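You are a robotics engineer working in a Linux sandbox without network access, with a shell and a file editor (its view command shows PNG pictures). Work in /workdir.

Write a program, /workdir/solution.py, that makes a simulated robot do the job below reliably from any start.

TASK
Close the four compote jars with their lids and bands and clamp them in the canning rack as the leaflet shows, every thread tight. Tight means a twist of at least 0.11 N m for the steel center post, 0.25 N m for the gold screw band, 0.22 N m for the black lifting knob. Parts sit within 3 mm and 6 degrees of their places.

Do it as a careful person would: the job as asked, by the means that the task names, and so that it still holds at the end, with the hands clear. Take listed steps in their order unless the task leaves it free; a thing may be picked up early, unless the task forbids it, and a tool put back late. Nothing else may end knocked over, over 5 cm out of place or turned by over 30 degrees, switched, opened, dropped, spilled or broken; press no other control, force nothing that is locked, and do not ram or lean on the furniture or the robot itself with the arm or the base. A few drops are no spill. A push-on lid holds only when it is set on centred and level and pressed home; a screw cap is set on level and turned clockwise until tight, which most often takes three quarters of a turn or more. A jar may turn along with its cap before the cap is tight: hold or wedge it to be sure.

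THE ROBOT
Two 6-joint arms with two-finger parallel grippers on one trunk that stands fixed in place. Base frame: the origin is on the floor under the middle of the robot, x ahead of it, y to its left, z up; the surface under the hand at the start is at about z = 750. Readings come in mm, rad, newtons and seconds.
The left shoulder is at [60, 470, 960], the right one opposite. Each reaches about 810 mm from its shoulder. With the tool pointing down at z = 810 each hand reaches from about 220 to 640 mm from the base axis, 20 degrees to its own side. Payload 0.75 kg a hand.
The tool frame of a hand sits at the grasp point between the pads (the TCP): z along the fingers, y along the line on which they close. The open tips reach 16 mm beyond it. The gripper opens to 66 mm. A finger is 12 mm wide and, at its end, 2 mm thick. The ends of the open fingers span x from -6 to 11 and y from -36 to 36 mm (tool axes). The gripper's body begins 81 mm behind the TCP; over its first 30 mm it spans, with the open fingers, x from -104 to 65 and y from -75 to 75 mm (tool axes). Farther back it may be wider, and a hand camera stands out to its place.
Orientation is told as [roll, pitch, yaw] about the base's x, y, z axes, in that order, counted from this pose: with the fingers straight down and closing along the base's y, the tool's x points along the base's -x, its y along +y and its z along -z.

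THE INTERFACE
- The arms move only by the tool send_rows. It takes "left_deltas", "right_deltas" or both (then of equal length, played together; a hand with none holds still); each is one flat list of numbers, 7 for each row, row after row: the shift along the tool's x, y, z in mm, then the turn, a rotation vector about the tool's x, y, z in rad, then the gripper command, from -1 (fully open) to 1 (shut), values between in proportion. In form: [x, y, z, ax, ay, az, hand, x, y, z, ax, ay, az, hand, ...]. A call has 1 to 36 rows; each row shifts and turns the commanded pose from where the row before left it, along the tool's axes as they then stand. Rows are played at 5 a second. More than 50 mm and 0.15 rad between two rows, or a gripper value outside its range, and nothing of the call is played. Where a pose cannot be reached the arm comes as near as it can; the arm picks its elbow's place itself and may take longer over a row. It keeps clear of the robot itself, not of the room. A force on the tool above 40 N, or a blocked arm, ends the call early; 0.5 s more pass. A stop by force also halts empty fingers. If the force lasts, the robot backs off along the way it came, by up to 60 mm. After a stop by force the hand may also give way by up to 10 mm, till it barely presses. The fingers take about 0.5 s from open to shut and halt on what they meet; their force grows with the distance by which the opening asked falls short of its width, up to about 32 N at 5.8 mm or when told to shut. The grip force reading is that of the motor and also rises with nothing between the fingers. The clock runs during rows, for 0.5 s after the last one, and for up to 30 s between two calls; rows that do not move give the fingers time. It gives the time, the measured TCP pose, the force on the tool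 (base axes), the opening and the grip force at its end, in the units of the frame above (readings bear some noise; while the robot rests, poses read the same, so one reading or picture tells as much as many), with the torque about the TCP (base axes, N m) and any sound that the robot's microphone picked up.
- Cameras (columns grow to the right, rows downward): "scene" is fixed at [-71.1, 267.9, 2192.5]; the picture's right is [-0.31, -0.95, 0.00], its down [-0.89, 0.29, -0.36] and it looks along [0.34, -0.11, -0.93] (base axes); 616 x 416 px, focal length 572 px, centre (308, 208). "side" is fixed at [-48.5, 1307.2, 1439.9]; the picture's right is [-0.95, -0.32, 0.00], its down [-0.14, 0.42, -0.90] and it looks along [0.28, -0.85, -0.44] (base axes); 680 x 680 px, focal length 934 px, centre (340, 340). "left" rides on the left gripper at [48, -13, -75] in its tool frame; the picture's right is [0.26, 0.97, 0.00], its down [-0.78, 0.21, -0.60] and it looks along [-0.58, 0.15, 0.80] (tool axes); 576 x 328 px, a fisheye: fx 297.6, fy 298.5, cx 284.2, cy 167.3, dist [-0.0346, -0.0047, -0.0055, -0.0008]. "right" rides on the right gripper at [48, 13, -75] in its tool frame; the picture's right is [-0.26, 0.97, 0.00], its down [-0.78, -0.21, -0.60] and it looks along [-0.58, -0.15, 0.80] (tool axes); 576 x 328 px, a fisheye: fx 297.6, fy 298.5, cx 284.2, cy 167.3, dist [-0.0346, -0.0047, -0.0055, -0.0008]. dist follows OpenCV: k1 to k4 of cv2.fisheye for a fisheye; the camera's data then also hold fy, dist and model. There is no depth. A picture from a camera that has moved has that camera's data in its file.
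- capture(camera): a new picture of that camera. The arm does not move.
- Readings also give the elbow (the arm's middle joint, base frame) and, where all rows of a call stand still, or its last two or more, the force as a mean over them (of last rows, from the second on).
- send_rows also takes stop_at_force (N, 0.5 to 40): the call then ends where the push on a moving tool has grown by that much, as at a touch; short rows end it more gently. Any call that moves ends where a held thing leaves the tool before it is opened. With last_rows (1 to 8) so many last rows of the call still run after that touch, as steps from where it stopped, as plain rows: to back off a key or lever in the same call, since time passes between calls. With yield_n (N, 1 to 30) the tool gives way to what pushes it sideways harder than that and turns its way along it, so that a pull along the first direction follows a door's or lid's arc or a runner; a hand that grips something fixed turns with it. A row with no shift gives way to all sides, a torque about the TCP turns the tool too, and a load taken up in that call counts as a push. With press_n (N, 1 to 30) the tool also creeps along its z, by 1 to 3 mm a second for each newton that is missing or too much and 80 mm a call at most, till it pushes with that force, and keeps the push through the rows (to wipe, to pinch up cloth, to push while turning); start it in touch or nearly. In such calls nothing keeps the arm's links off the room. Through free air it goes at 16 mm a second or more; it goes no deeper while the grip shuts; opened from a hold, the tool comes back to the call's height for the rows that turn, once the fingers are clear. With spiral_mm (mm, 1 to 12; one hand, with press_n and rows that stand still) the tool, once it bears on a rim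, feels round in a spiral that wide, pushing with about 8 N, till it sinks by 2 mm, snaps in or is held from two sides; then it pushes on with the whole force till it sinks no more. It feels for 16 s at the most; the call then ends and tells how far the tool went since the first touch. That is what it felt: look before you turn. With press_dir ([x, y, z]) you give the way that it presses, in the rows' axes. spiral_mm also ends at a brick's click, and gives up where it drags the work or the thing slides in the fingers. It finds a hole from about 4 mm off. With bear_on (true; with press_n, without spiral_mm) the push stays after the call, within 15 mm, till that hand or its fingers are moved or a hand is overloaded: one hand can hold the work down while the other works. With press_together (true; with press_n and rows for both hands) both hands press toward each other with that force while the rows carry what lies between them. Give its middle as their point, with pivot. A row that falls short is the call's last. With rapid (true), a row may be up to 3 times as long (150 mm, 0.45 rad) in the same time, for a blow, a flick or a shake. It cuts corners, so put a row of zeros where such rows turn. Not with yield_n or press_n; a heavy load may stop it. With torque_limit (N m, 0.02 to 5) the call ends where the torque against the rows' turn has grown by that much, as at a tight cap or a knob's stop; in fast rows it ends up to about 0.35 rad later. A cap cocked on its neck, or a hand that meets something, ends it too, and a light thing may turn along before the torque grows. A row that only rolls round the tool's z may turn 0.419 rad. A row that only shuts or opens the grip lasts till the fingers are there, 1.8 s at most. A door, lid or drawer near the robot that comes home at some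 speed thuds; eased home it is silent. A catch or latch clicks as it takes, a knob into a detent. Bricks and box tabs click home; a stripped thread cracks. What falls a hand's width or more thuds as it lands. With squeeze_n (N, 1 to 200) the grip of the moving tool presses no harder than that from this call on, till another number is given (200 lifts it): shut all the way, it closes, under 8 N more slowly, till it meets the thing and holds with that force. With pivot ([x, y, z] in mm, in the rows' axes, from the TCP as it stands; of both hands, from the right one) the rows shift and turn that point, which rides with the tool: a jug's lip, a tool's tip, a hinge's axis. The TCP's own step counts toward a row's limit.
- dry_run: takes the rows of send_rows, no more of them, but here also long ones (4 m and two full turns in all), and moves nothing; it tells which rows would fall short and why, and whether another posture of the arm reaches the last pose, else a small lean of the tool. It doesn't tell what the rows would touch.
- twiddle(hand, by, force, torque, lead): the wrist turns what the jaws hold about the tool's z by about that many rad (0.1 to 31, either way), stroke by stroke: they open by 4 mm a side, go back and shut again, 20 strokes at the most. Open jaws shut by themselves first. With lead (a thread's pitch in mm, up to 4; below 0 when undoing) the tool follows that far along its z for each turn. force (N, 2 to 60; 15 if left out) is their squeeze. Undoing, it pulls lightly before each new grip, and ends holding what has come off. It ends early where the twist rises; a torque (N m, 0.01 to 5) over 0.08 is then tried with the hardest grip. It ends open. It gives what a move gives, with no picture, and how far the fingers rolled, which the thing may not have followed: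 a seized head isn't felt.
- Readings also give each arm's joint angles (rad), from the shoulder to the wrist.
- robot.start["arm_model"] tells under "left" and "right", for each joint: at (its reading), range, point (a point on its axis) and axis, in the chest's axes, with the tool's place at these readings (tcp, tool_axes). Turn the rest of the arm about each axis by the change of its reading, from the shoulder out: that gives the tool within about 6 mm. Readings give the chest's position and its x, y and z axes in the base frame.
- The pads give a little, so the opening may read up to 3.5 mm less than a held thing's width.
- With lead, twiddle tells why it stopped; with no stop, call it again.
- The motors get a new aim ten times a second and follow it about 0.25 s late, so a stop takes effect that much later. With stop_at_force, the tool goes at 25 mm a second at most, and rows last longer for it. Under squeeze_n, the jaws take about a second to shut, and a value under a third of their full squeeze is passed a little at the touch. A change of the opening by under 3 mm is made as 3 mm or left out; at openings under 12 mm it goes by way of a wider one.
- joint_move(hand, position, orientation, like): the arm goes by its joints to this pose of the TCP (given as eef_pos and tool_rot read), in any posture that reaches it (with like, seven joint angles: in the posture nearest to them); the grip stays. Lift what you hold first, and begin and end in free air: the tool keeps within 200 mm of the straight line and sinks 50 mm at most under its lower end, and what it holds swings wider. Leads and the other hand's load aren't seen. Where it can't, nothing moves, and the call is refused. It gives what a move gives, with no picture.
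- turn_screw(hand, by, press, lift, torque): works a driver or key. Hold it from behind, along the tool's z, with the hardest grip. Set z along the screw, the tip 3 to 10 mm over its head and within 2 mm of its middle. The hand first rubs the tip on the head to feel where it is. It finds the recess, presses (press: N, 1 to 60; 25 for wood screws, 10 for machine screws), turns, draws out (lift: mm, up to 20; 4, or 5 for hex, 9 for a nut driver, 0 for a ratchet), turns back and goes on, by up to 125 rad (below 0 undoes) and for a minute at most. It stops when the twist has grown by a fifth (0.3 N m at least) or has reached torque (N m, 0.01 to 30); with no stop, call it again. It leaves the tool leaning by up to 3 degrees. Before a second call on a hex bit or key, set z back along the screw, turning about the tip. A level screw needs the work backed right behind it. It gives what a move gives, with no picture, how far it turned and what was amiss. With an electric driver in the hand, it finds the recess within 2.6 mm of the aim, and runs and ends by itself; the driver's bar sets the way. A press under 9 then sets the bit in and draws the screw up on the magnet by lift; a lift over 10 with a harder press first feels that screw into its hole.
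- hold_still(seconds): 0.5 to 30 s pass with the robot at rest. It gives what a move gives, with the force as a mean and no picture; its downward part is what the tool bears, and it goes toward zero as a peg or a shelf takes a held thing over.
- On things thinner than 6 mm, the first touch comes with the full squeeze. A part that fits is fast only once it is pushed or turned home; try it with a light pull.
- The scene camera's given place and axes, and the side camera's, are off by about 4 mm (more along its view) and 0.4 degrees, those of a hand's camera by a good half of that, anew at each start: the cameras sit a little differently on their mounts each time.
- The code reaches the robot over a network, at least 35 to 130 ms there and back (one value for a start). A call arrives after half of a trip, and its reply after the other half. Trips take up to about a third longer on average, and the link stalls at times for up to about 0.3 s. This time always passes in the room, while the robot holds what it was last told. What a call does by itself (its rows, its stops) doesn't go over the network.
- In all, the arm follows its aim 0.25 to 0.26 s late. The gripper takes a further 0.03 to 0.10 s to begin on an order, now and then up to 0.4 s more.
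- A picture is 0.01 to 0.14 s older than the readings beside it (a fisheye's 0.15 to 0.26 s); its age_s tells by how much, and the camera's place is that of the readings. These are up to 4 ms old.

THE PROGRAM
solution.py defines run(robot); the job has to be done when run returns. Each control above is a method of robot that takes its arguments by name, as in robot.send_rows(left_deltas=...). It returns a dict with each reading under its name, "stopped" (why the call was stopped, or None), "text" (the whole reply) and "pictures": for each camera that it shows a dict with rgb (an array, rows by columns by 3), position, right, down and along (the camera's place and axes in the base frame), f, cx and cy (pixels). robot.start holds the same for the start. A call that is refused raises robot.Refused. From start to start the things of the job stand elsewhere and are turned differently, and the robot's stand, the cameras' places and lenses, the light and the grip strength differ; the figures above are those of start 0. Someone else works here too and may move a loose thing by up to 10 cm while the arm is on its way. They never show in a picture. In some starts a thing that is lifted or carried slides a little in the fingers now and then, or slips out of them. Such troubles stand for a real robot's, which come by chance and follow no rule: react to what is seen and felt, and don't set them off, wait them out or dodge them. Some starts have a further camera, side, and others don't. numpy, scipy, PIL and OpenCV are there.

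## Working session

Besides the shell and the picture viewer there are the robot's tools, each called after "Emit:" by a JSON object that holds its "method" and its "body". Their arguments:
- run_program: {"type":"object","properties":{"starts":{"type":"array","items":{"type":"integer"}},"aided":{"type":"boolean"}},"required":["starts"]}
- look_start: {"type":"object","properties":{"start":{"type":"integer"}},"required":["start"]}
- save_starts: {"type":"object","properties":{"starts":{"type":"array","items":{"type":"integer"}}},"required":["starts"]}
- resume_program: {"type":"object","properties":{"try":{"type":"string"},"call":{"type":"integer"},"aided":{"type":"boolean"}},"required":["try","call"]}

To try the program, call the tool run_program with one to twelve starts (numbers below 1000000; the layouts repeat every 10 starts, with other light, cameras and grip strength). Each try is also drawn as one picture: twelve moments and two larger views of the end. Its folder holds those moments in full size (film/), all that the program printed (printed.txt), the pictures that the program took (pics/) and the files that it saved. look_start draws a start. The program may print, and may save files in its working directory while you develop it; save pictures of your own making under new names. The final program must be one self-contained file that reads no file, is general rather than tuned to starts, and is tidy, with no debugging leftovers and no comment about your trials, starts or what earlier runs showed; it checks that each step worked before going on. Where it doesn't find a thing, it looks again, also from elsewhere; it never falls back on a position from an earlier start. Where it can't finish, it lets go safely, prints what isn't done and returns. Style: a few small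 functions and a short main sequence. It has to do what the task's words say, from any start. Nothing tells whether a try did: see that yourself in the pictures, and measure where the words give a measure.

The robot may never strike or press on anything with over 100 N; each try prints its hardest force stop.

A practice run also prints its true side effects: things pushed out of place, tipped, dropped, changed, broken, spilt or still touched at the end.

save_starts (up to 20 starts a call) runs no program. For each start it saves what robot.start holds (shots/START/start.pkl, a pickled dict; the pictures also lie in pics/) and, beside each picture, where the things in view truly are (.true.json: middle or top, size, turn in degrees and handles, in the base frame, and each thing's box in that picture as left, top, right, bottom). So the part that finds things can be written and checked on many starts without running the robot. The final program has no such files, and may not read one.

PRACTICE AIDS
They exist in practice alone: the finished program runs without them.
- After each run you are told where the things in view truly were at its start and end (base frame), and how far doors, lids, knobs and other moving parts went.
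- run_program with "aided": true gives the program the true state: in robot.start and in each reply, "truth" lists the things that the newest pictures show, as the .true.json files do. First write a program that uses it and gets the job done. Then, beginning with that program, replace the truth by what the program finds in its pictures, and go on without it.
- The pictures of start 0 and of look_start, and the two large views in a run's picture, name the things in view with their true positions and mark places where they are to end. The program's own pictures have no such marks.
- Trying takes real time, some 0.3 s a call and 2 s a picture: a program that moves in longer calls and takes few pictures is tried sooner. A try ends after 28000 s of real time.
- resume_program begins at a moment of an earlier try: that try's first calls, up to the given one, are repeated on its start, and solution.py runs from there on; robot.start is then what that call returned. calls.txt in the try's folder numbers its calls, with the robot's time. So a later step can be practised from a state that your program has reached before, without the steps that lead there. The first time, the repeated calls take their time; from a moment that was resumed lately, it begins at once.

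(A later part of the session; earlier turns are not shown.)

```bash
cd /workdir; grep -v '    roll' runs/010_start1/log.txt | cut -c1-150 | sed -n '15,175p'
```

```text
[24] travel left [300.0 620.0 1020.0] safe 862.00 err [0.52 -0.18 6.71] None
[25] survey plate(517,453)0.64 band(420,-99)0.68 band(418,-183)0.65 band(362,-277)0.57 band(280,-317)0.38 lid(293,-165)0.57 lid(501,-279)0.54 lid(542,
[25] === fit post t=55
[26] survey plate(517,453)0.64 band(420,-99)0.68 band(418,-183)0.65 band(362,-277)0.57 band(280,-317)0.38 lid(293,-165)0.57 lid(501,-279)0.55 lid(542,
[27] travel left [323.4 66.1 918.0] safe 896.00 err [-0.25 -1.27 5.27] None
[28]   upright post [327.6 65.8 762.5] 0.68 102
[29] travel left [328.6 65.3 888.5] safe 896.55 err [0.64 4.23 -3.63] None
[30]   again [-0.02 0.15 -0.26] 0.71 106
[34]   gripped True 17.50 [0.97 -0.19 49.7] [-1.30 0.20 5.60]
[34]   span (np.float64(-2.65), np.float64(2.6499999999999813)) room 88.39
[35] travel left [468.5 124.6 860.9] safe 850.21 err [0.51 0.06 -0.80] None
[36]   held [0.64 -0.59 -0.11 -0.38 0.10 -0.28] 0.56 67 at [0.13 -0.25 49.8] gap 17.50
[36]   rack [0.10 -0.15 0.62 -0.01 -0.02 -0.02] 1.00 155 at [468.7 124.0 762.6] [-0.01 -0.02 -0.58]
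[41]   lined up True [0.35 0.53 13.4 0.01 0.27 -0.02]
[42]   held [-0.07 0.07 -0.13 0.11 0.23 -0.49] 0.57 68 at [0.22 -0.23 49.9] gap 17.50
[42]   rack [-0.07 0.27 0.06 0.09 0.04 0.03] 1.00 147 at [468.7 124.3 762.7] [0.07 0.02 -0.55]
[46]   lined up True [-0.22 0.27 11.1 -0.01 -0.29 0.19]
[47]   enter 6.50 [-0.20 -0.25 9.28 -0.03 -0.37 -0.19] [-0.80 0.90 -0.90]
[48]   enter 4 [-0.90 0.04 6.25 -0.01 -0.31 -0.19] [-1.30 1.10 0.00]
[49]   press [0.11 0.20 2.93 -0.02 -0.65 -0.24] [-0.60 0.80 -0.10]
[50]   press [0.43 0.30 2.33 -0.01 -0.74 -0.17] [-1.90 1.20 4.20]
[77]   stroke 0 False [0.52 -0.24 0.91 -1.28 -0.83 51.1] 17.50 None
[78]   pull 0.06 [5.50 -4.70 -6.40]
[82]   rack [-1.77 0.52 -0.14 -0.00 0.07 -0.15] 1.00 170 at [466.9 124.8 762.5] [0.07 0.09 -0.70]
[82]   sighted post [-0.11 0.58 0.35 0.28 0.15 0.29] 0.64 108
[89]   gripped True 17.50 [0.58 -0.57 51.0] [0.50 -0.30 -0.20]
[116]   stroke 1 False [-0.01 0.01 0.63 -0.24 0.07 62.3] 17.50 None
[120]   rack [-0.62 0.30 0.29 -0.06 -0.00 -0.08] 1.00 168 at [466.3 125.2 762.8] [0.02 0.09 -0.78]
[120]   sighted post [-0.09 0.62 -0.46 0.30 0.14 0.64] 0.65 112
[121]   gripped True 17.50 [0.00 -0.00 50.9] [-1.30 1.60 0.00]
[148]   stroke 2 False [-0.09 -0.24 0.14 -0.29 0.09 62.4] 17.50 None
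[152]   rack [-0.00 0.22 -0.06 0.02 -0.06 -0.03] 1.00 173 at [466.3 125.4 762.8] [0.04 0.02 -0.80]
[152]   sighted post [-0.23 1.05 0.04 0.35 0.09 2.06] 0.67 114
[154]   gripped True 17.50 [-0.46 -0.48 51.0] [6.30 -4.50 0.60]
[173]   stroke 3 True [0.65 -0.48 1.13 0.87 0.57 -172.7] 17.50 None
[177]   rack [-0.28 0.21 -0.44 0.04 -0.12 -0.09] 0.90 192 at [466.0 125.6 762.3] [0.07 -0.09 -0.90]
[177]   sighted post [-0.03 0.47 1.27 0.28 0.19 1.14] 0.78 135
[177] === fit jar t=320
[178] travel left [300.0 620.0 1020.0] safe 917.86 err [-0.42 -2.55 3.92] None
[179] survey plate(517,453)0.64 band(420,-99)0.69 band(418,-183)0.66 band(362,-277)0.57 band(280,-317)0.38 lid(293,-165)0.56 lid(501,-279)0.55 lid(542
[180] travel left [290.2 464.0 884.0] safe 862.00 err [-0.39 2.13 1.51] None
[181]   upright jar [294.2 464.2 762.8] 0.64 119
[181]   yellow 0.98
[182] travel left [295.0 463.8 854.8] safe 862.85 err [0.02 -0.98 1.38] None
[183]   again [0.25 -0.02 0.00] 0.70 130
[189]   gripped True 49.30 [1.07 -0.55 44.3] [-0.80 0.10 4.70]
[189]   span [None] room 12.00
[190] travel left [466.9 178.1 847.2] safe 951.79 err [-4.74 -1.22 -1.10] None
[191]   held [0.07 -0.39 -0.30 0.21 0.05 0.20] 0.73 108 at [0.68 -0.07 44.6] gap 49.30
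[191]   rack [0.35 -0.60 0.10 0.03 0.02 -0.06] 0.64 148 at [466.3 125.0 762.4] [0.10 -0.08 -0.95]
[197]   lined up True [-0.02 -0.71 21.5 0.04 0.40 0.07]
[198]   held [-0.05 0.05 0.04 0.08 0.08 -0.02] 0.72 108 at [0.73 -0.12 44.6] gap 49.30
[198]   rack [-0.27 -0.05 -0.19 0.06 0.10 -0.03] 0.79 160 at [466.1 124.9 762.2] [0.16 0.02 -0.98]
[206]   lined up True [-0.01 0.02 18.6 0.33 0.38 0.05]
[207]   enter 14.00 [0.72 -1.58 18.1 -0.01 0.22 0.02] [0.60 0.10 -0.50]
[208]   enter 11.50 [-0.32 0.28 12.8 0.57 0.49 0.01] [-1.30 1.20 -0.20]
[209]   down [-0.77 0.98 7.19 0.29 0.35 0.01] [0.60 -0.50 -0.20]
[210]   down [-0.49 1.05 1.75 0.25 0.33 0.02] [2.20 -1.00 1.50]
[211]   press [-0.56 1.04 0.90 0.24 0.33 0.02] [3.20 -1.80 6.20]
[215]   rack [0.14 0.08 -0.19 -0.11 -0.11 0.09] 0.70 255 at [466.2 125.0 762.1] [0.05 -0.09 -0.90]
[215]   sighted jar [0.28 1.27 0.95 0.85 -0.91 -0.02] 0.58 109
[215] === fit jar t=382
[216] travel left [300.0 620.0 1020.0] safe 917.58 err [-0.35 -1.20 1.03] None
[217] survey plate(515,453)0.64 band(420,-99)0.68 band(418,-183)0.65 band(362,-277)0.57 band(280,-317)0.38 lid(293,-165)0.57 lid(501,-279)0.56 lid(542
[218] travel left [280.4 334.8 884.0] safe 862.00 err [2.21 -0.28 2.34] None
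[219]   upright jar [284.3 336.2 762.6] 0.66 124
[219]   yellow 0.95
[220] travel left [284.7 335.4 854.7] safe 862.67 err [0.08 2.59 1.81] None
[221]   again [-0.11 0.02 0.05] 0.72 134
[231]   gripped True 49.30 [0.92 -0.68 45.3] [0.70 0.60 3.90]
[231]   span [None] room 13.22
[232] travel left [465.6 72.1 847.8] safe 952.51 err [-3.97 -2.96 -6.32] None
[233]   held [0.07 -0.34 -0.62 0.15 0.01 0.09] 0.75 114 at [0.59 -0.13 45.9] gap 49.30
[233]   rack [0.14 0.77 0.30 0.17 0.02 0.03] 0.61 196 at [466.4 125.8 762.4] [0.22 -0.08 -0.87]
[239]   lined up True [0.57 -0.58 20.0 0.05 0.19 -0.12]
[240]   held [0.04 -0.07 0.00 -0.07 -0.04 0.07] 0.73 111 at [0.52 -0.09 45.9] gap 49.30
[240]   rack [-0.33 -0.13 0.16 -0.13 0.09 -0.06] 0.63 198 at [466.0 125.7 762.5] [0.09 0.02 -0.93]
[245]   lined up True [0.17 0.11 17.5 0.03 0.14 0.04]
[246]   enter 14.00 [0.33 -0.23 16.8 -0.03 0.08 0.04] [-1.00 0.90 -0.40]
[247]   enter 11.50 [1.12 -0.45 12.7 -0.07 -0.25 0.07] [-2.50 3.20 -0.60]
[248]   down [0.54 -0.48 7.42 -0.07 -0.33 0.10] [-3.80 3.20 0.00]
[249]   down [-0.66 -0.14 3.92 -0.03 -0.08 0.05] [-0.40 -0.30 -1.10]
[250]   press [0.83 -0.53 0.74 -0.08 -0.29 0.06] [7.70 -7.60 7.50]
[251]   press [1.00 -0.52 0.81 0.04 -0.19 0.06] [10.4 -9.90 8.60]
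[255]   rack [0.02 -0.23 -0.88 0.37 -0.11 -0.10] 0.68 369 at [466.0 125.4 761.6] [0.46 -0.10 -1.03]
[255]   sighted jar [0.71 1.88 2.12 2.69 0.07 0.37] 0.63 117
[255] === fit jar t=443
[256] travel left [300.0 620.0 1020.0] safe 917.22 err [-2.59 -1.45 6.33] None
[257] survey plate(515,453)0.64 band(420,-99)0.68 band(418,-183)0.66 band(362,-277)0.57 band(280,-317)0.38 lid(293,-165)0.57 lid(501,-279)0.56 lid(542
[258] travel left [296.1 258.4 884.0] safe 862.00 err [-2.70 3.31 -0.44] None
[259]   upright jar [299.3 258.8 761.4] 0.71 151
[259]   yellow -0.45
[260] travel left [299.6 258.2 853.6] safe 861.60 err [1.88 -0.87 2.15] None
[261]   again [-0.04 0.11 0.30] 0.70 130
[266]   gripped True 49.30 [0.25 0.11 44.1] [2.10 -2.00 0.30]
[266]   span [None] room 1.67
[267] travel left [518.6 123.5 846.3] safe 950.91 err [1.19 2.18 -5.98] None
[268]   held [-0.16 -0.11 0.32 0.25 0.48 -0.45] 0.66 98 at [0.14 -0.14 43.8] gap 49.30
[268]   rack [-0.52 -0.43 -0.77 -0.52 0.15 0.17] 0.55 190 at [465.5 125.0 760.9] [-0.06 0.05 -0.86]
[276]   lined up True [-0.41 0.71 21.5 0.08 -0.29 0.15]
[277]   held [0.12 -0.12 -0.01 -0.12 -0.16 0.01] 0.65 96 at [0.02 -0.01 43.8] gap 49.30
[277]   rack [-0.00 -0.07 0.13 -0.09 0.05 0.15] 0.59 198 at [465.5 124.9 761.0] [-0.15 0.10 -0.71]
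[291]   lined up False [-0.78 -0.51 14.2 -0.17 0.07 0.09]
[292]   enter 14.00 [-0.61 -0.42 14.1 -0.16 0.03 0.09] [-0.10 0.00 0.90]
[293]   enter 11.50 [-0.39 -0.02 11.1 -0.10 0.10 -0.04] [-2.10 2.00 -0.40]
[294]   down [-0.59 0.01 2.37 -0.33 0.61 -0.31] [-5.70 4.40 -0.10]
[295]   press [-0.39 0.10 2.16 -0.29 0.56 -0.14] [-3.00 1.50 10.9]
[299]   rack [-0.08 0.10 0.27 -0.00 0.33 -0.11] 0.60 325 at [465.4 125.0 761.3] [-0.15 0.43 -0.82]
[299]   sighted jar [0.46 1.97 1.97 2.05 0.01 -0.06] 0.58 108
[299] === fit jar t=525
[301] travel left [300.0 620.0 1020.0] safe 916.85 err [-1.38 -2.68 4.51] None
[302] survey plate(515,453)0.64 band(420,-99)0.69 band(418,-183)0.65 band(362,-277)0.57 band(280,-317)0.37 lid(293,-165)0.59 lid(501,-279)0.56 lid(542
[303] travel left [536.9 264.3 884.0] safe 862.00 err [-5.20 -3.97 -0.36] None
[304]   upright jar [541.7 263.6 763.1] 0.59 110
[304]   tilted [541.7 263.6 763.3] [-0.00 0.00 1.00] 0.58 108
[304]   yellow -0.17
[305] travel left [542.5 263.4 855.1] safe 863.15 err [0.83 0.98 2.16] None
[306]   again [0.47 -0.03 -0.79] 0.59 110
[311]   gripped True 49.30 [1.18 0.34 44.0] [-3.90 1.40 3.80]
[311]   span [None] room 0.30
[312] travel left [414.0 125.5 846.2] safe 950.48 err [3.23 2.11 -0.90] None
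[313]   held [-0.15 0.17 -0.23 0.05 0.46 -0.13] 0.64 96 at [1.39 0.34 44.3] gap 49.30
[313]   rack [1.14 -0.03 -0.29 0.08 -0.56 -0.38] 0.51 200 at [466.6 125.0 761.0] [-0.08 -0.13 -1.20]
[314]   lined up True [-0.03 0.91 20.0 0.30 0.10 -0.15]
[315]   held [0.17 0.01 -0.03 0.03 -0.19 0.05] 0.61 92 at [1.25 0.44 44.3] gap 49.30
[315]   rack [0.18 0.29 -0.58 0.18 -0.12 0.03] 0.46 181 at [466.8 125.3 760.4] [0.11 -0.26 -1.17]
[329]   lined up False [1.64 -0.23 18.3 0.08 -0.62 -0.01]
[330]   enter 14.00 [-0.10 0.28 13.1 0.47 -0.22 -0.13] [-2.70 2.90 -1.10]
[331]   enter 11.50 [-0.40 0.82 10.9 0.33 0.27 0.24] [-2.80 1.20 -0.90]
[332]   down [-0.84 0.91 4.06 0.46 0.51 0.21] [-1.80 1.80 -1.80]
[333]   press [-0.71 0.88 3.01 0.43 0.51 0.24] [0.80 -1.30 10.3]
[334]   press [-0.70 0.87 3.09 0.43 0.50 0.24] [-0.30 0.80 9.50]
[338]   rack [-0.19 -0.04 0.67 -0.02 -0.16 0.00] 0.47 336 at [466.6 125.2 761.0] [0.09 -0.41 -1.17]
[338]   sighted jar [-1.56 1.49 2.25 1.22 1.03 0.21] 0.56 105
[338] === fit lid t=588
[339] travel left [300.0 620.0 1020.0] safe 916.56 err [-3.52 -5.92 1.64] None
[340] survey plate(517,453)0.64 band(420,-99)0.69 band(418,-183)0.65 band(362,-277)0.56 band(280,-317)0.38 lid(293,-165)0.57 lid(501,-279)0.55 lid(542
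[341] travel left [252.9 111.9 836.0] safe 815.00 err [-1.86 -0.23 -0.03] None
[342]   upright lid [259.8 113.7 749.8] 0.41 34
[342]   tilted [262.4 112.5 757.0] [-0.40 0.11 0.91] 0.73 54
[342] move aside lid left [259.6 113.3 763.3] to [302.2 127.2] tilt 24.63
[343] travel left [260.7 113.0 808.8] safe 816.85 err [6.26 -1.05 4.48] None
[344]   again [0.18 1.31 0.89] 0.80 48
[349]   gripped True 43.00 [-1.59 0.03 20.3] [-0.30 -1.90 4.40]
[350] travel left [307.7 122.9 803.1] safe 823.80 err [1.17 1.31 -1.11] None
[351]   held [0.04 -0.16 2.24 -0.64 1.86 -0.00] 0.96 43 at [-0.59 0.15 18.3] gap 43.00
[353]   set down [0.18 -0.47 2.24] [-2.80 5.10 8.30]
[357] travel left [302.2 127.2 836.0] safe 815.00 err [0.45 0.04 -4.19] None
[358]   upright lid [302.1 127.4 763.9] 0.79 63
[359] travel left [302.4 126.7 813.4] safe 816.01 err [0.80 -0.49 0.49] None
[360]   again [-0.02 -0.16 0.09] 0.80 65
[372]   gripped True 43.00 [0.31 0.24 20.5] [0.30 -0.10 3.70]
[372]   span [None] room 15.58
[373] travel left [519.3 124.1 869.9] safe 925.36 err [0.26 1.92 -2.90] None
[374]   held [-0.13 0.11 -0.03 0.59 0.92 0.00] 0.70 44 at [0.47 -0.02 20.5] gap 43.00
[374]   rack [-0.57 0.06 0.83 0.06 0.14 0.18] 0.67 175 at [466.0 125.3 761.9] [0.15 -0.27 -0.99]
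[378]   lined up True [0.25 -0.66 13.5 -0.64 -0.43 -0.06]
[379]   held [0.02 0.03 0.01 0.14 -0.07 -0.00] 0.79 50 at [0.49 0.01 20.5] gap 43.00
[379]   rack [-0.08 0.16 0.36 0.03 0.04 -0.04] 0.59 149 at [465.9 125.5 762.2] [0.18 -0.24 -1.03]
[382]   lined up True [0.11 0.29 10.1 -0.20 0.17 0.04]
[383]   enter 5.50 [-0.73 -0.83 3.20 0.02 0.35 -0.31] [-5.60 4.80 -0.80]
```

View /workdir/runs/010_start14/film.png

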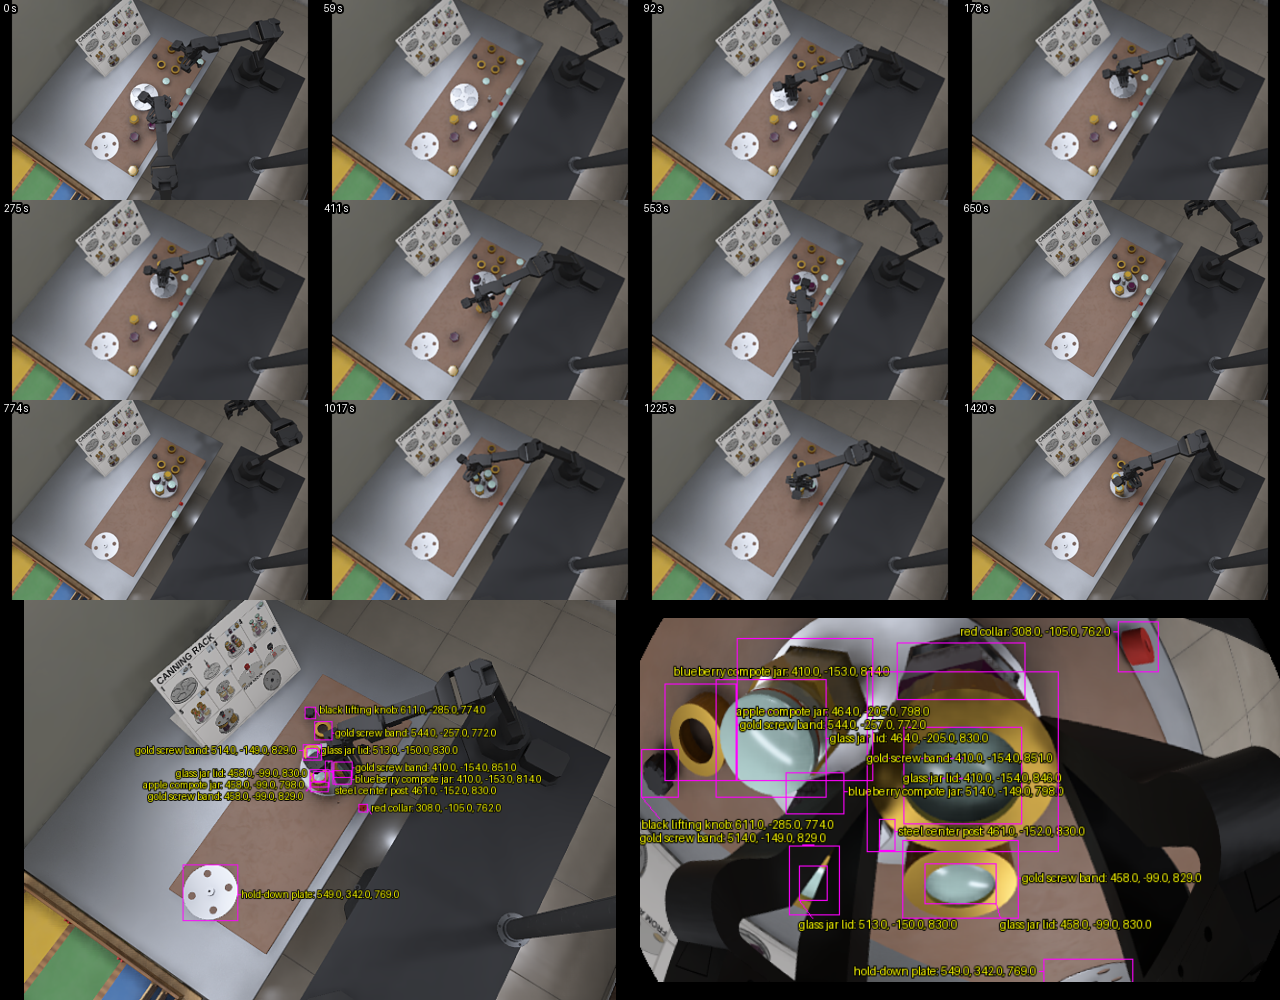

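```bash
cd /workdir; grep -v '    roll' runs/010_start1/log.txt | cut -c1-120 | sed -n '176,400p' | grep -v -e survey -e travel -e ' again' -e span | head -120
```

```text
[384]   enter 3 [0.16 0.08 2.88 0.26 0.10 -0.06] [-0.40 0.70 1.50]
[385]   press [0.15 0.35 2.67 0.30 0.10 -0.06] [1.00 -2.00 7.90]
[389]   rack [0.04 -0.07 -0.15 -0.07 -0.04 -0.02] 0.67 161 at [466.0 125.4 762.1] [0.11 -0.27 -1.05]
[389]   sighted lid [0.33 -0.19 2.58 -0.00 0.18 0.00] 0.73 60
[389] === fit lid t=655
[393]   upright lid [300.4 -158.0 764.1] 0.81 65
[393] move aside lid right [300.3 -158.0 771.1] to [302.2 -40.8] tilt 0.37
[401]   gripped True 43.00 [1.09 -0.03 21.2] [-1.20 -1.00 0.90]
[403]   held [0.16 0.21 -0.93 -0.32 -0.44 -0.00] 0.77 50 at [0.82 0.01 22.2] gap 43.00
[407]   set down [-1.59 0.17 1.70] [-3.30 -4.50 10.4]
[413]   upright lid [294.5 -45.2 764.4] 0.79 63
[422]   gripped True 42.70 [1.07 0.24 20.7] [-1.50 3.60 0.70]
[424]   held [0.62 -1.63 0.87 -1.51 -1.44 0.00] 0.58 36 at [-0.64 -0.30 19.8] gap 42.70
[424]   rack [-0.51 0.21 -1.26 0.08 0.22 -0.11] 0.55 192 at [465.4 125.6 760.8] [0.19 -0.05 -1.16]
[425]   lined up True [-0.16 0.20 12.4 0.14 -0.14 -0.02]
[426]   held [0.07 -0.10 -0.20 -0.21 -0.65 0.00] 0.73 45 at [-0.78 -0.29 20.0] gap 42.70
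[426]   rack [0.20 -0.06 0.58 -0.08 0.06 -0.04] 0.55 175 at [465.6 125.5 761.4] [0.11 0.01 -1.20]
[432]   lined up True [0.04 -0.39 8.83 -0.31 0.03 0.23]
[433]   enter 5.50 [-0.23 0.32 4.80 0.11 -0.13 -0.23] [-4.60 2.00 1.50]
[434]   enter 3 [-0.25 0.16 4.71 0.06 -0.23 0.03] [-3.60 1.60 3.00]
[435]   press [-0.46 -0.02 4.59 0.02 -0.17 0.11] [-3.20 1.10 7.70]
[437]   held [0.01 -0.07 -0.09 -0.20 -0.41 0.00] 0.73 45 at [-0.85 -0.31 20.1] gap 42.70
[437]   rack [0.67 0.28 -0.53 -0.01 -0.06 -0.01] 0.53 165 at [466.3 125.8 760.9] [0.10 -0.05 -1.21]
[437]   lined up True [0.02 0.27 11.1 -0.02 -0.44 -0.10]
[438]   enter 5.50 [0.10 -0.58 7.57 -0.06 -0.58 -0.11] [-3.40 1.20 1.10]
[439]   enter 3 [-0.38 -0.23 5.23 0.19 -0.53 0.12] [-4.80 2.20 3.60]
[440]   down [-0.86 -0.74 4.89 0.14 -0.26 0.29] [-3.60 1.00 12.4]
[441]   press [-1.19 -0.84 5.02 0.06 -0.21 0.24] [-8.50 3.20 9.60]
[443]   held [0.16 -0.08 0.12 -2.02 0.36 0.00] 0.75 46 at [-0.99 -0.21 20.0] gap 42.70
[443]   rack [0.30 -0.87 -0.86 -0.20 -0.07 0.09] 0.52 163 at [466.6 124.9 760.0] [-0.10 -0.12 -1.11]
[445]   lined up True [-0.01 -0.12 10.5 0.12 -0.14 -0.02]
[446]   enter 5.50 [0.44 0.47 6.63 0.45 -0.40 -0.21] [-5.10 2.60 2.00]
[447]   enter 3 [0.36 0.28 6.57 0.42 -0.38 -0.21] [-4.90 2.60 4.90]
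[448]   down [0.05 -0.07 5.92 0.39 -0.35 -0.20] [-5.60 3.20 9.00]
[449]   press [-0.23 -0.17 5.84 0.51 -0.45 -0.23] [-5.50 3.70 8.90]
[451]   held [0.04 -0.16 0.18 -1.83 0.85 -0.02] 0.74 45 at [-1.13 -0.25 19.8] gap 42.70
[451]   rack [0.08 0.38 0.47 0.12 -0.15 0.01] 0.53 171 at [466.7 125.3 760.5] [0.02 -0.28 -1.10]
[454]   lined up True [-0.32 -0.26 9.56 0.32 -0.26 -0.05]
[455]   enter 5.50 [-1.15 0.73 6.16 0.54 -0.30 -0.25] [-2.20 -0.40 3.40]
[456]   enter 3 [-1.31 0.16 6.06 0.46 -0.38 -0.23] [-4.60 2.10 7.70]
[457]   down [-2.17 -1.46 5.78 -0.29 0.07 0.13] [2.90 -3.70 1.50]
[458]   press [-2.20 -1.91 5.67 -0.50 0.19 0.17] [-3.40 1.00 10.6]
[460]   held [0.15 -0.19 -0.24 0.83 -0.99 0.00] 0.74 46 at [-1.39 -0.22 20.0] gap 42.70
[460]   rack [0.09 0.66 0.63 0.01 0.04 -0.06] 0.51 166 at [466.8 126.0 761.1] [0.04 -0.23 -1.17]
[464]   lined up True [0.21 0.31 10.2 -0.34 -0.17 0.00]
[465]   enter 5.50 [-0.24 0.27 5.06 -0.41 -0.49 0.00] [-1.60 1.30 1.10]
[466]   enter 3 [-0.77 -0.07 4.76 -0.10 -0.09 0.07] [-4.40 1.80 3.30]
[467]   press [-0.72 -0.10 4.68 -0.09 -0.09 0.08] [0.50 -0.50 7.30]
[469]   held [0.05 -0.05 -0.00 0.10 -1.65 0.00] 0.66 41 at [-1.46 -0.20 20.0] gap 42.70
[469]   rack [-0.03 -1.01 -0.55 -0.12 -0.20 0.03] 0.58 194 at [466.7 125.0 760.6] [-0.08 -0.43 -1.14]
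[478]   lined up True [-0.08 -0.27 10.7 -0.05 0.09 -0.15]
[479]   enter 5.50 [-1.26 -1.18 7.92 -0.16 0.31 -0.01] [-0.90 0.60 2.40]
[480]   enter 3 [-0.02 -0.65 5.77 0.08 0.08 0.01] [-0.50 0.20 4.10]
[481]   down [-0.13 -0.74 5.73 0.07 0.09 0.13] [-2.20 2.00 7.90]
[482]   press [-0.24 -0.91 5.63 0.04 0.11 0.20] [-1.20 1.30 9.00]
[484]   held [0.24 -0.27 -0.45 0.38 -0.43 0.00] 0.63 39 at [-1.87 -0.12 20.4] gap 42.70
[484]   rack [-0.77 0.59 0.80 0.22 0.42 -0.16] 0.56 179 at [466.0 125.6 761.3] [0.14 -0.01 -1.30]
[490]   lined up True [-0.10 0.24 10.1 0.04 0.54 0.20]
[491]   enter 5.50 [-0.05 -0.04 7.44 -0.08 0.36 -0.30] [-0.90 -0.70 3.00]
[492]   enter 3 [-0.39 0.60 4.23 0.14 0.25 0.02] [-1.10 0.30 3.80]
[493]   press [-0.84 0.69 3.86 0.13 0.36 0.26] [1.80 -2.20 10.7]
[495]   held [0.32 -0.36 -0.27 -0.22 1.44 -0.00] 0.77 48 at [-2.36 -0.01 20.6] gap 42.70
[495]   rack [1.04 -0.78 -0.83 -0.28 -0.36 0.15] 0.58 188 at [467.0 124.8 760.5] [-0.15 -0.37 -1.15]
[509]   lined up False [0.36 0.19 8.91 -0.28 -0.26 -0.08]
[510]   enter 5.50 [0.66 0.45 5.64 -0.06 -0.48 -0.09] [-1.80 1.10 1.70]
[511]   enter 3 [-0.22 -0.67 4.34 -0.27 -0.29 -0.05] [-0.90 -0.40 2.50]
[512]   press [-0.13 -0.80 4.07 -0.21 -0.21 0.00] [2.60 -0.90 9.20]
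[514]   held [-0.12 0.10 0.19 -0.31 0.58 0.00] 0.69 43 at [-2.20 -0.06 20.4] gap 42.70
[514]   rack [-0.79 0.51 0.23 0.14 0.30 -0.20] 0.52 171 at [466.2 125.3 760.7] [0.00 -0.08 -1.35]
[527]   lined up True [0.45 -0.22 10.7 0.14 -0.34 0.15]
[528]   enter 5.50 [0.56 -0.05 4.94 0.36 -0.51 -0.11] [-0.20 0.50 1.90]
[529]   enter 3 [0.06 -0.62 4.50 0.21 -0.39 -0.08] [0.50 1.30 3.90]
[530]   press [0.36 -1.04 4.19 0.21 -0.24 -0.20] [0.10 1.70 10.2]
[532]   held [0.02 -0.01 -0.01 0.04 0.11 0.00] 0.76 47 at [-2.22 -0.05 20.4] gap 42.70
[532]   rack [-0.61 0.33 0.46 0.13 0.09 0.01] 0.52 165 at [465.6 125.6 761.2] [0.14 0.02 -1.35]
[535]   lined up True [0.13 0.40 9.09 0.37 0.02 -0.02]
[536]   enter 5.50 [1.29 0.68 5.77 0.35 0.18 -0.17] [-0.30 0.20 1.50]
[537]   enter 3 [-0.95 -1.30 5.49 -0.31 0.57 -0.02] [0.10 0.30 0.90]
[538]   down [-0.90 -1.05 4.75 -0.24 0.51 0.04] [-2.00 1.90 2.00]
[539]   press [0.71 0.57 3.21 -0.13 0.29 0.24] [2.80 -2.10 9.10]
[540]   press [0.75 0.75 3.13 -0.11 0.36 0.28] [4.60 -2.20 9.20]
[544]   rack [0.60 0.01 0.53 -0.04 -0.28 0.17] 0.52 171 at [466.2 125.6 761.7] [0.10 -0.26 -1.18]
[544]   sighted lid [-0.43 0.15 2.96 -0.66 -0.16 0.00] 0.81 63
[544] === fit lid t=957
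[548]   upright lid [546.3 -189.8 764.4] 0.78 64
[548] move aside lid right [546.3 -189.8 771.4] to [352.2 -16.8] tilt 0.36
[569]   gripped True 42.30 [0.26 -0.06 21.8] [-0.70 0.00 2.40]
[571]   held [-0.11 -0.04 -0.26 -0.20 -0.18 -0.00] 0.82 51 at [0.37 0.04 22.0] gap 42.30
[573]   set down [-1.46 -0.11 1.90] [-5.60 -6.50 9.30]
[579]   upright lid [344.8 -21.8 764.3] 0.78 63
[591]   gripped True 42.70 [0.51 0.04 20.9] [0.70 -1.20 0.40]
[593]   held [-0.44 0.41 0.46 0.96 0.81 0.00] 0.57 36 at [1.09 -0.16 20.5] gap 42.70
[593]   rack [0.29 -0.63 -1.03 -0.24 -0.01 -0.06] 0.56 295 at [466.5 125.0 760.7] [-0.15 -0.27 -1.24]
[594]   lined up True [-0.25 0.24 12.0 0.01 0.26 0.26]
[595]   held [0.26 -0.07 -0.25 -0.39 0.08 -0.00] 0.76 48 at [0.90 0.03 20.7] gap 42.70
[595]   rack [0.31 0.51 0.25 0.14 -0.10 0.02] 0.55 328 at [466.8 125.5 760.9] [-0.01 -0.38 -1.22]
[607]   lined up True [0.12 0.03 8.33 0.09 -0.02 -0.13]
[608]   enter 5.50 [-0.01 0.91 4.94 0.46 -0.08 -0.14] [-2.60 2.20 4.50]
[609]   enter 3 [-0.12 0.51 4.89 0.37 -0.08 -0.30] [-3.20 3.00 7.20]
[610]   press [-0.03 0.21 4.69 0.30 -0.05 -0.25] [-0.40 1.10 11.1]
[612]   held [0.10 -0.14 -0.35 0.23 0.06 -0.00] 0.68 42 at [0.73 0.04 21.1] gap 42.70
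[612]   rack [0.22 -0.44 -0.06 -0.09 0.21 0.00] 0.53 311 at [467.0 125.1 760.9] [-0.10 -0.17 -1.22]
[616]   lined up True [-0.15 -0.32 9.64 -0.49 0.05 0.30]
[617]   enter 5.50 [-0.03 0.32 4.94 -0.08 -0.05 0.03] [-1.60 0.80 1.20]
[618]   enter 3 [-0.20 0.41 4.49 -0.07 -0.05 0.00] [-1.50 1.00 4.20]
[619]   press [-0.14 0.47 4.32 -0.05 -0.04 0.01] [1.90 -2.00 12.9]
[621]   held [0.13 -0.04 -0.18 0.17 -0.09 -0.00] 0.84 53 at [0.63 0.13 21.3] gap 42.70
[621]   rack [0.25 -0.27 1.48 -0.04 -0.37 -0.25] 0.53 316 at [467.3 124.8 762.4] [-0.14 -0.54 -1.46]
[622]   lined up True [-0.17 -0.25 10.2 0.23 0.06 -0.22]
[623]   enter 5.50 [-0.27 0.92 3.05 0.89 -0.20 -0.70] [-5.20 4.50 4.00]
[624]   enter 3 [-0.22 0.58 3.09 0.84 -0.29 -0.78] [-4.90 3.20 3.00]
[625]   press [-0.10 0.47 2.93 0.75 -0.37 -0.75] [-1.90 1.80 13.7]
[629]   rack [-0.26 0.15 -1.70 -0.01 0.19 0.38] 0.51 388 at [467.0 124.9 760.7] [-0.15 -0.35 -1.08]
[629]   sighted lid [0.73 0.03 4.11 -0.11 -0.82 -0.00] 0.62 50
[629] === fit lid t=1121
[633]   upright lid [505.7 -273.1 764.8] 0.72 58
[633]   tilted [507.3 -272.6 762.0] [-0.07 0.02 1.00] 0.71 56
[633] move aside lid right [505.6 -273.1 771.8] to [350.2 -16.8] tilt 0.28
[645]   gripped True 43.00 [1.44 0.47 22.1] [2.00 0.50 -0.20]
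[647]   held [0.47 0.32 -0.00 -0.06 -0.21 -0.00] 0.86 54 at [0.87 0.03 22.1] gap 43.00
```

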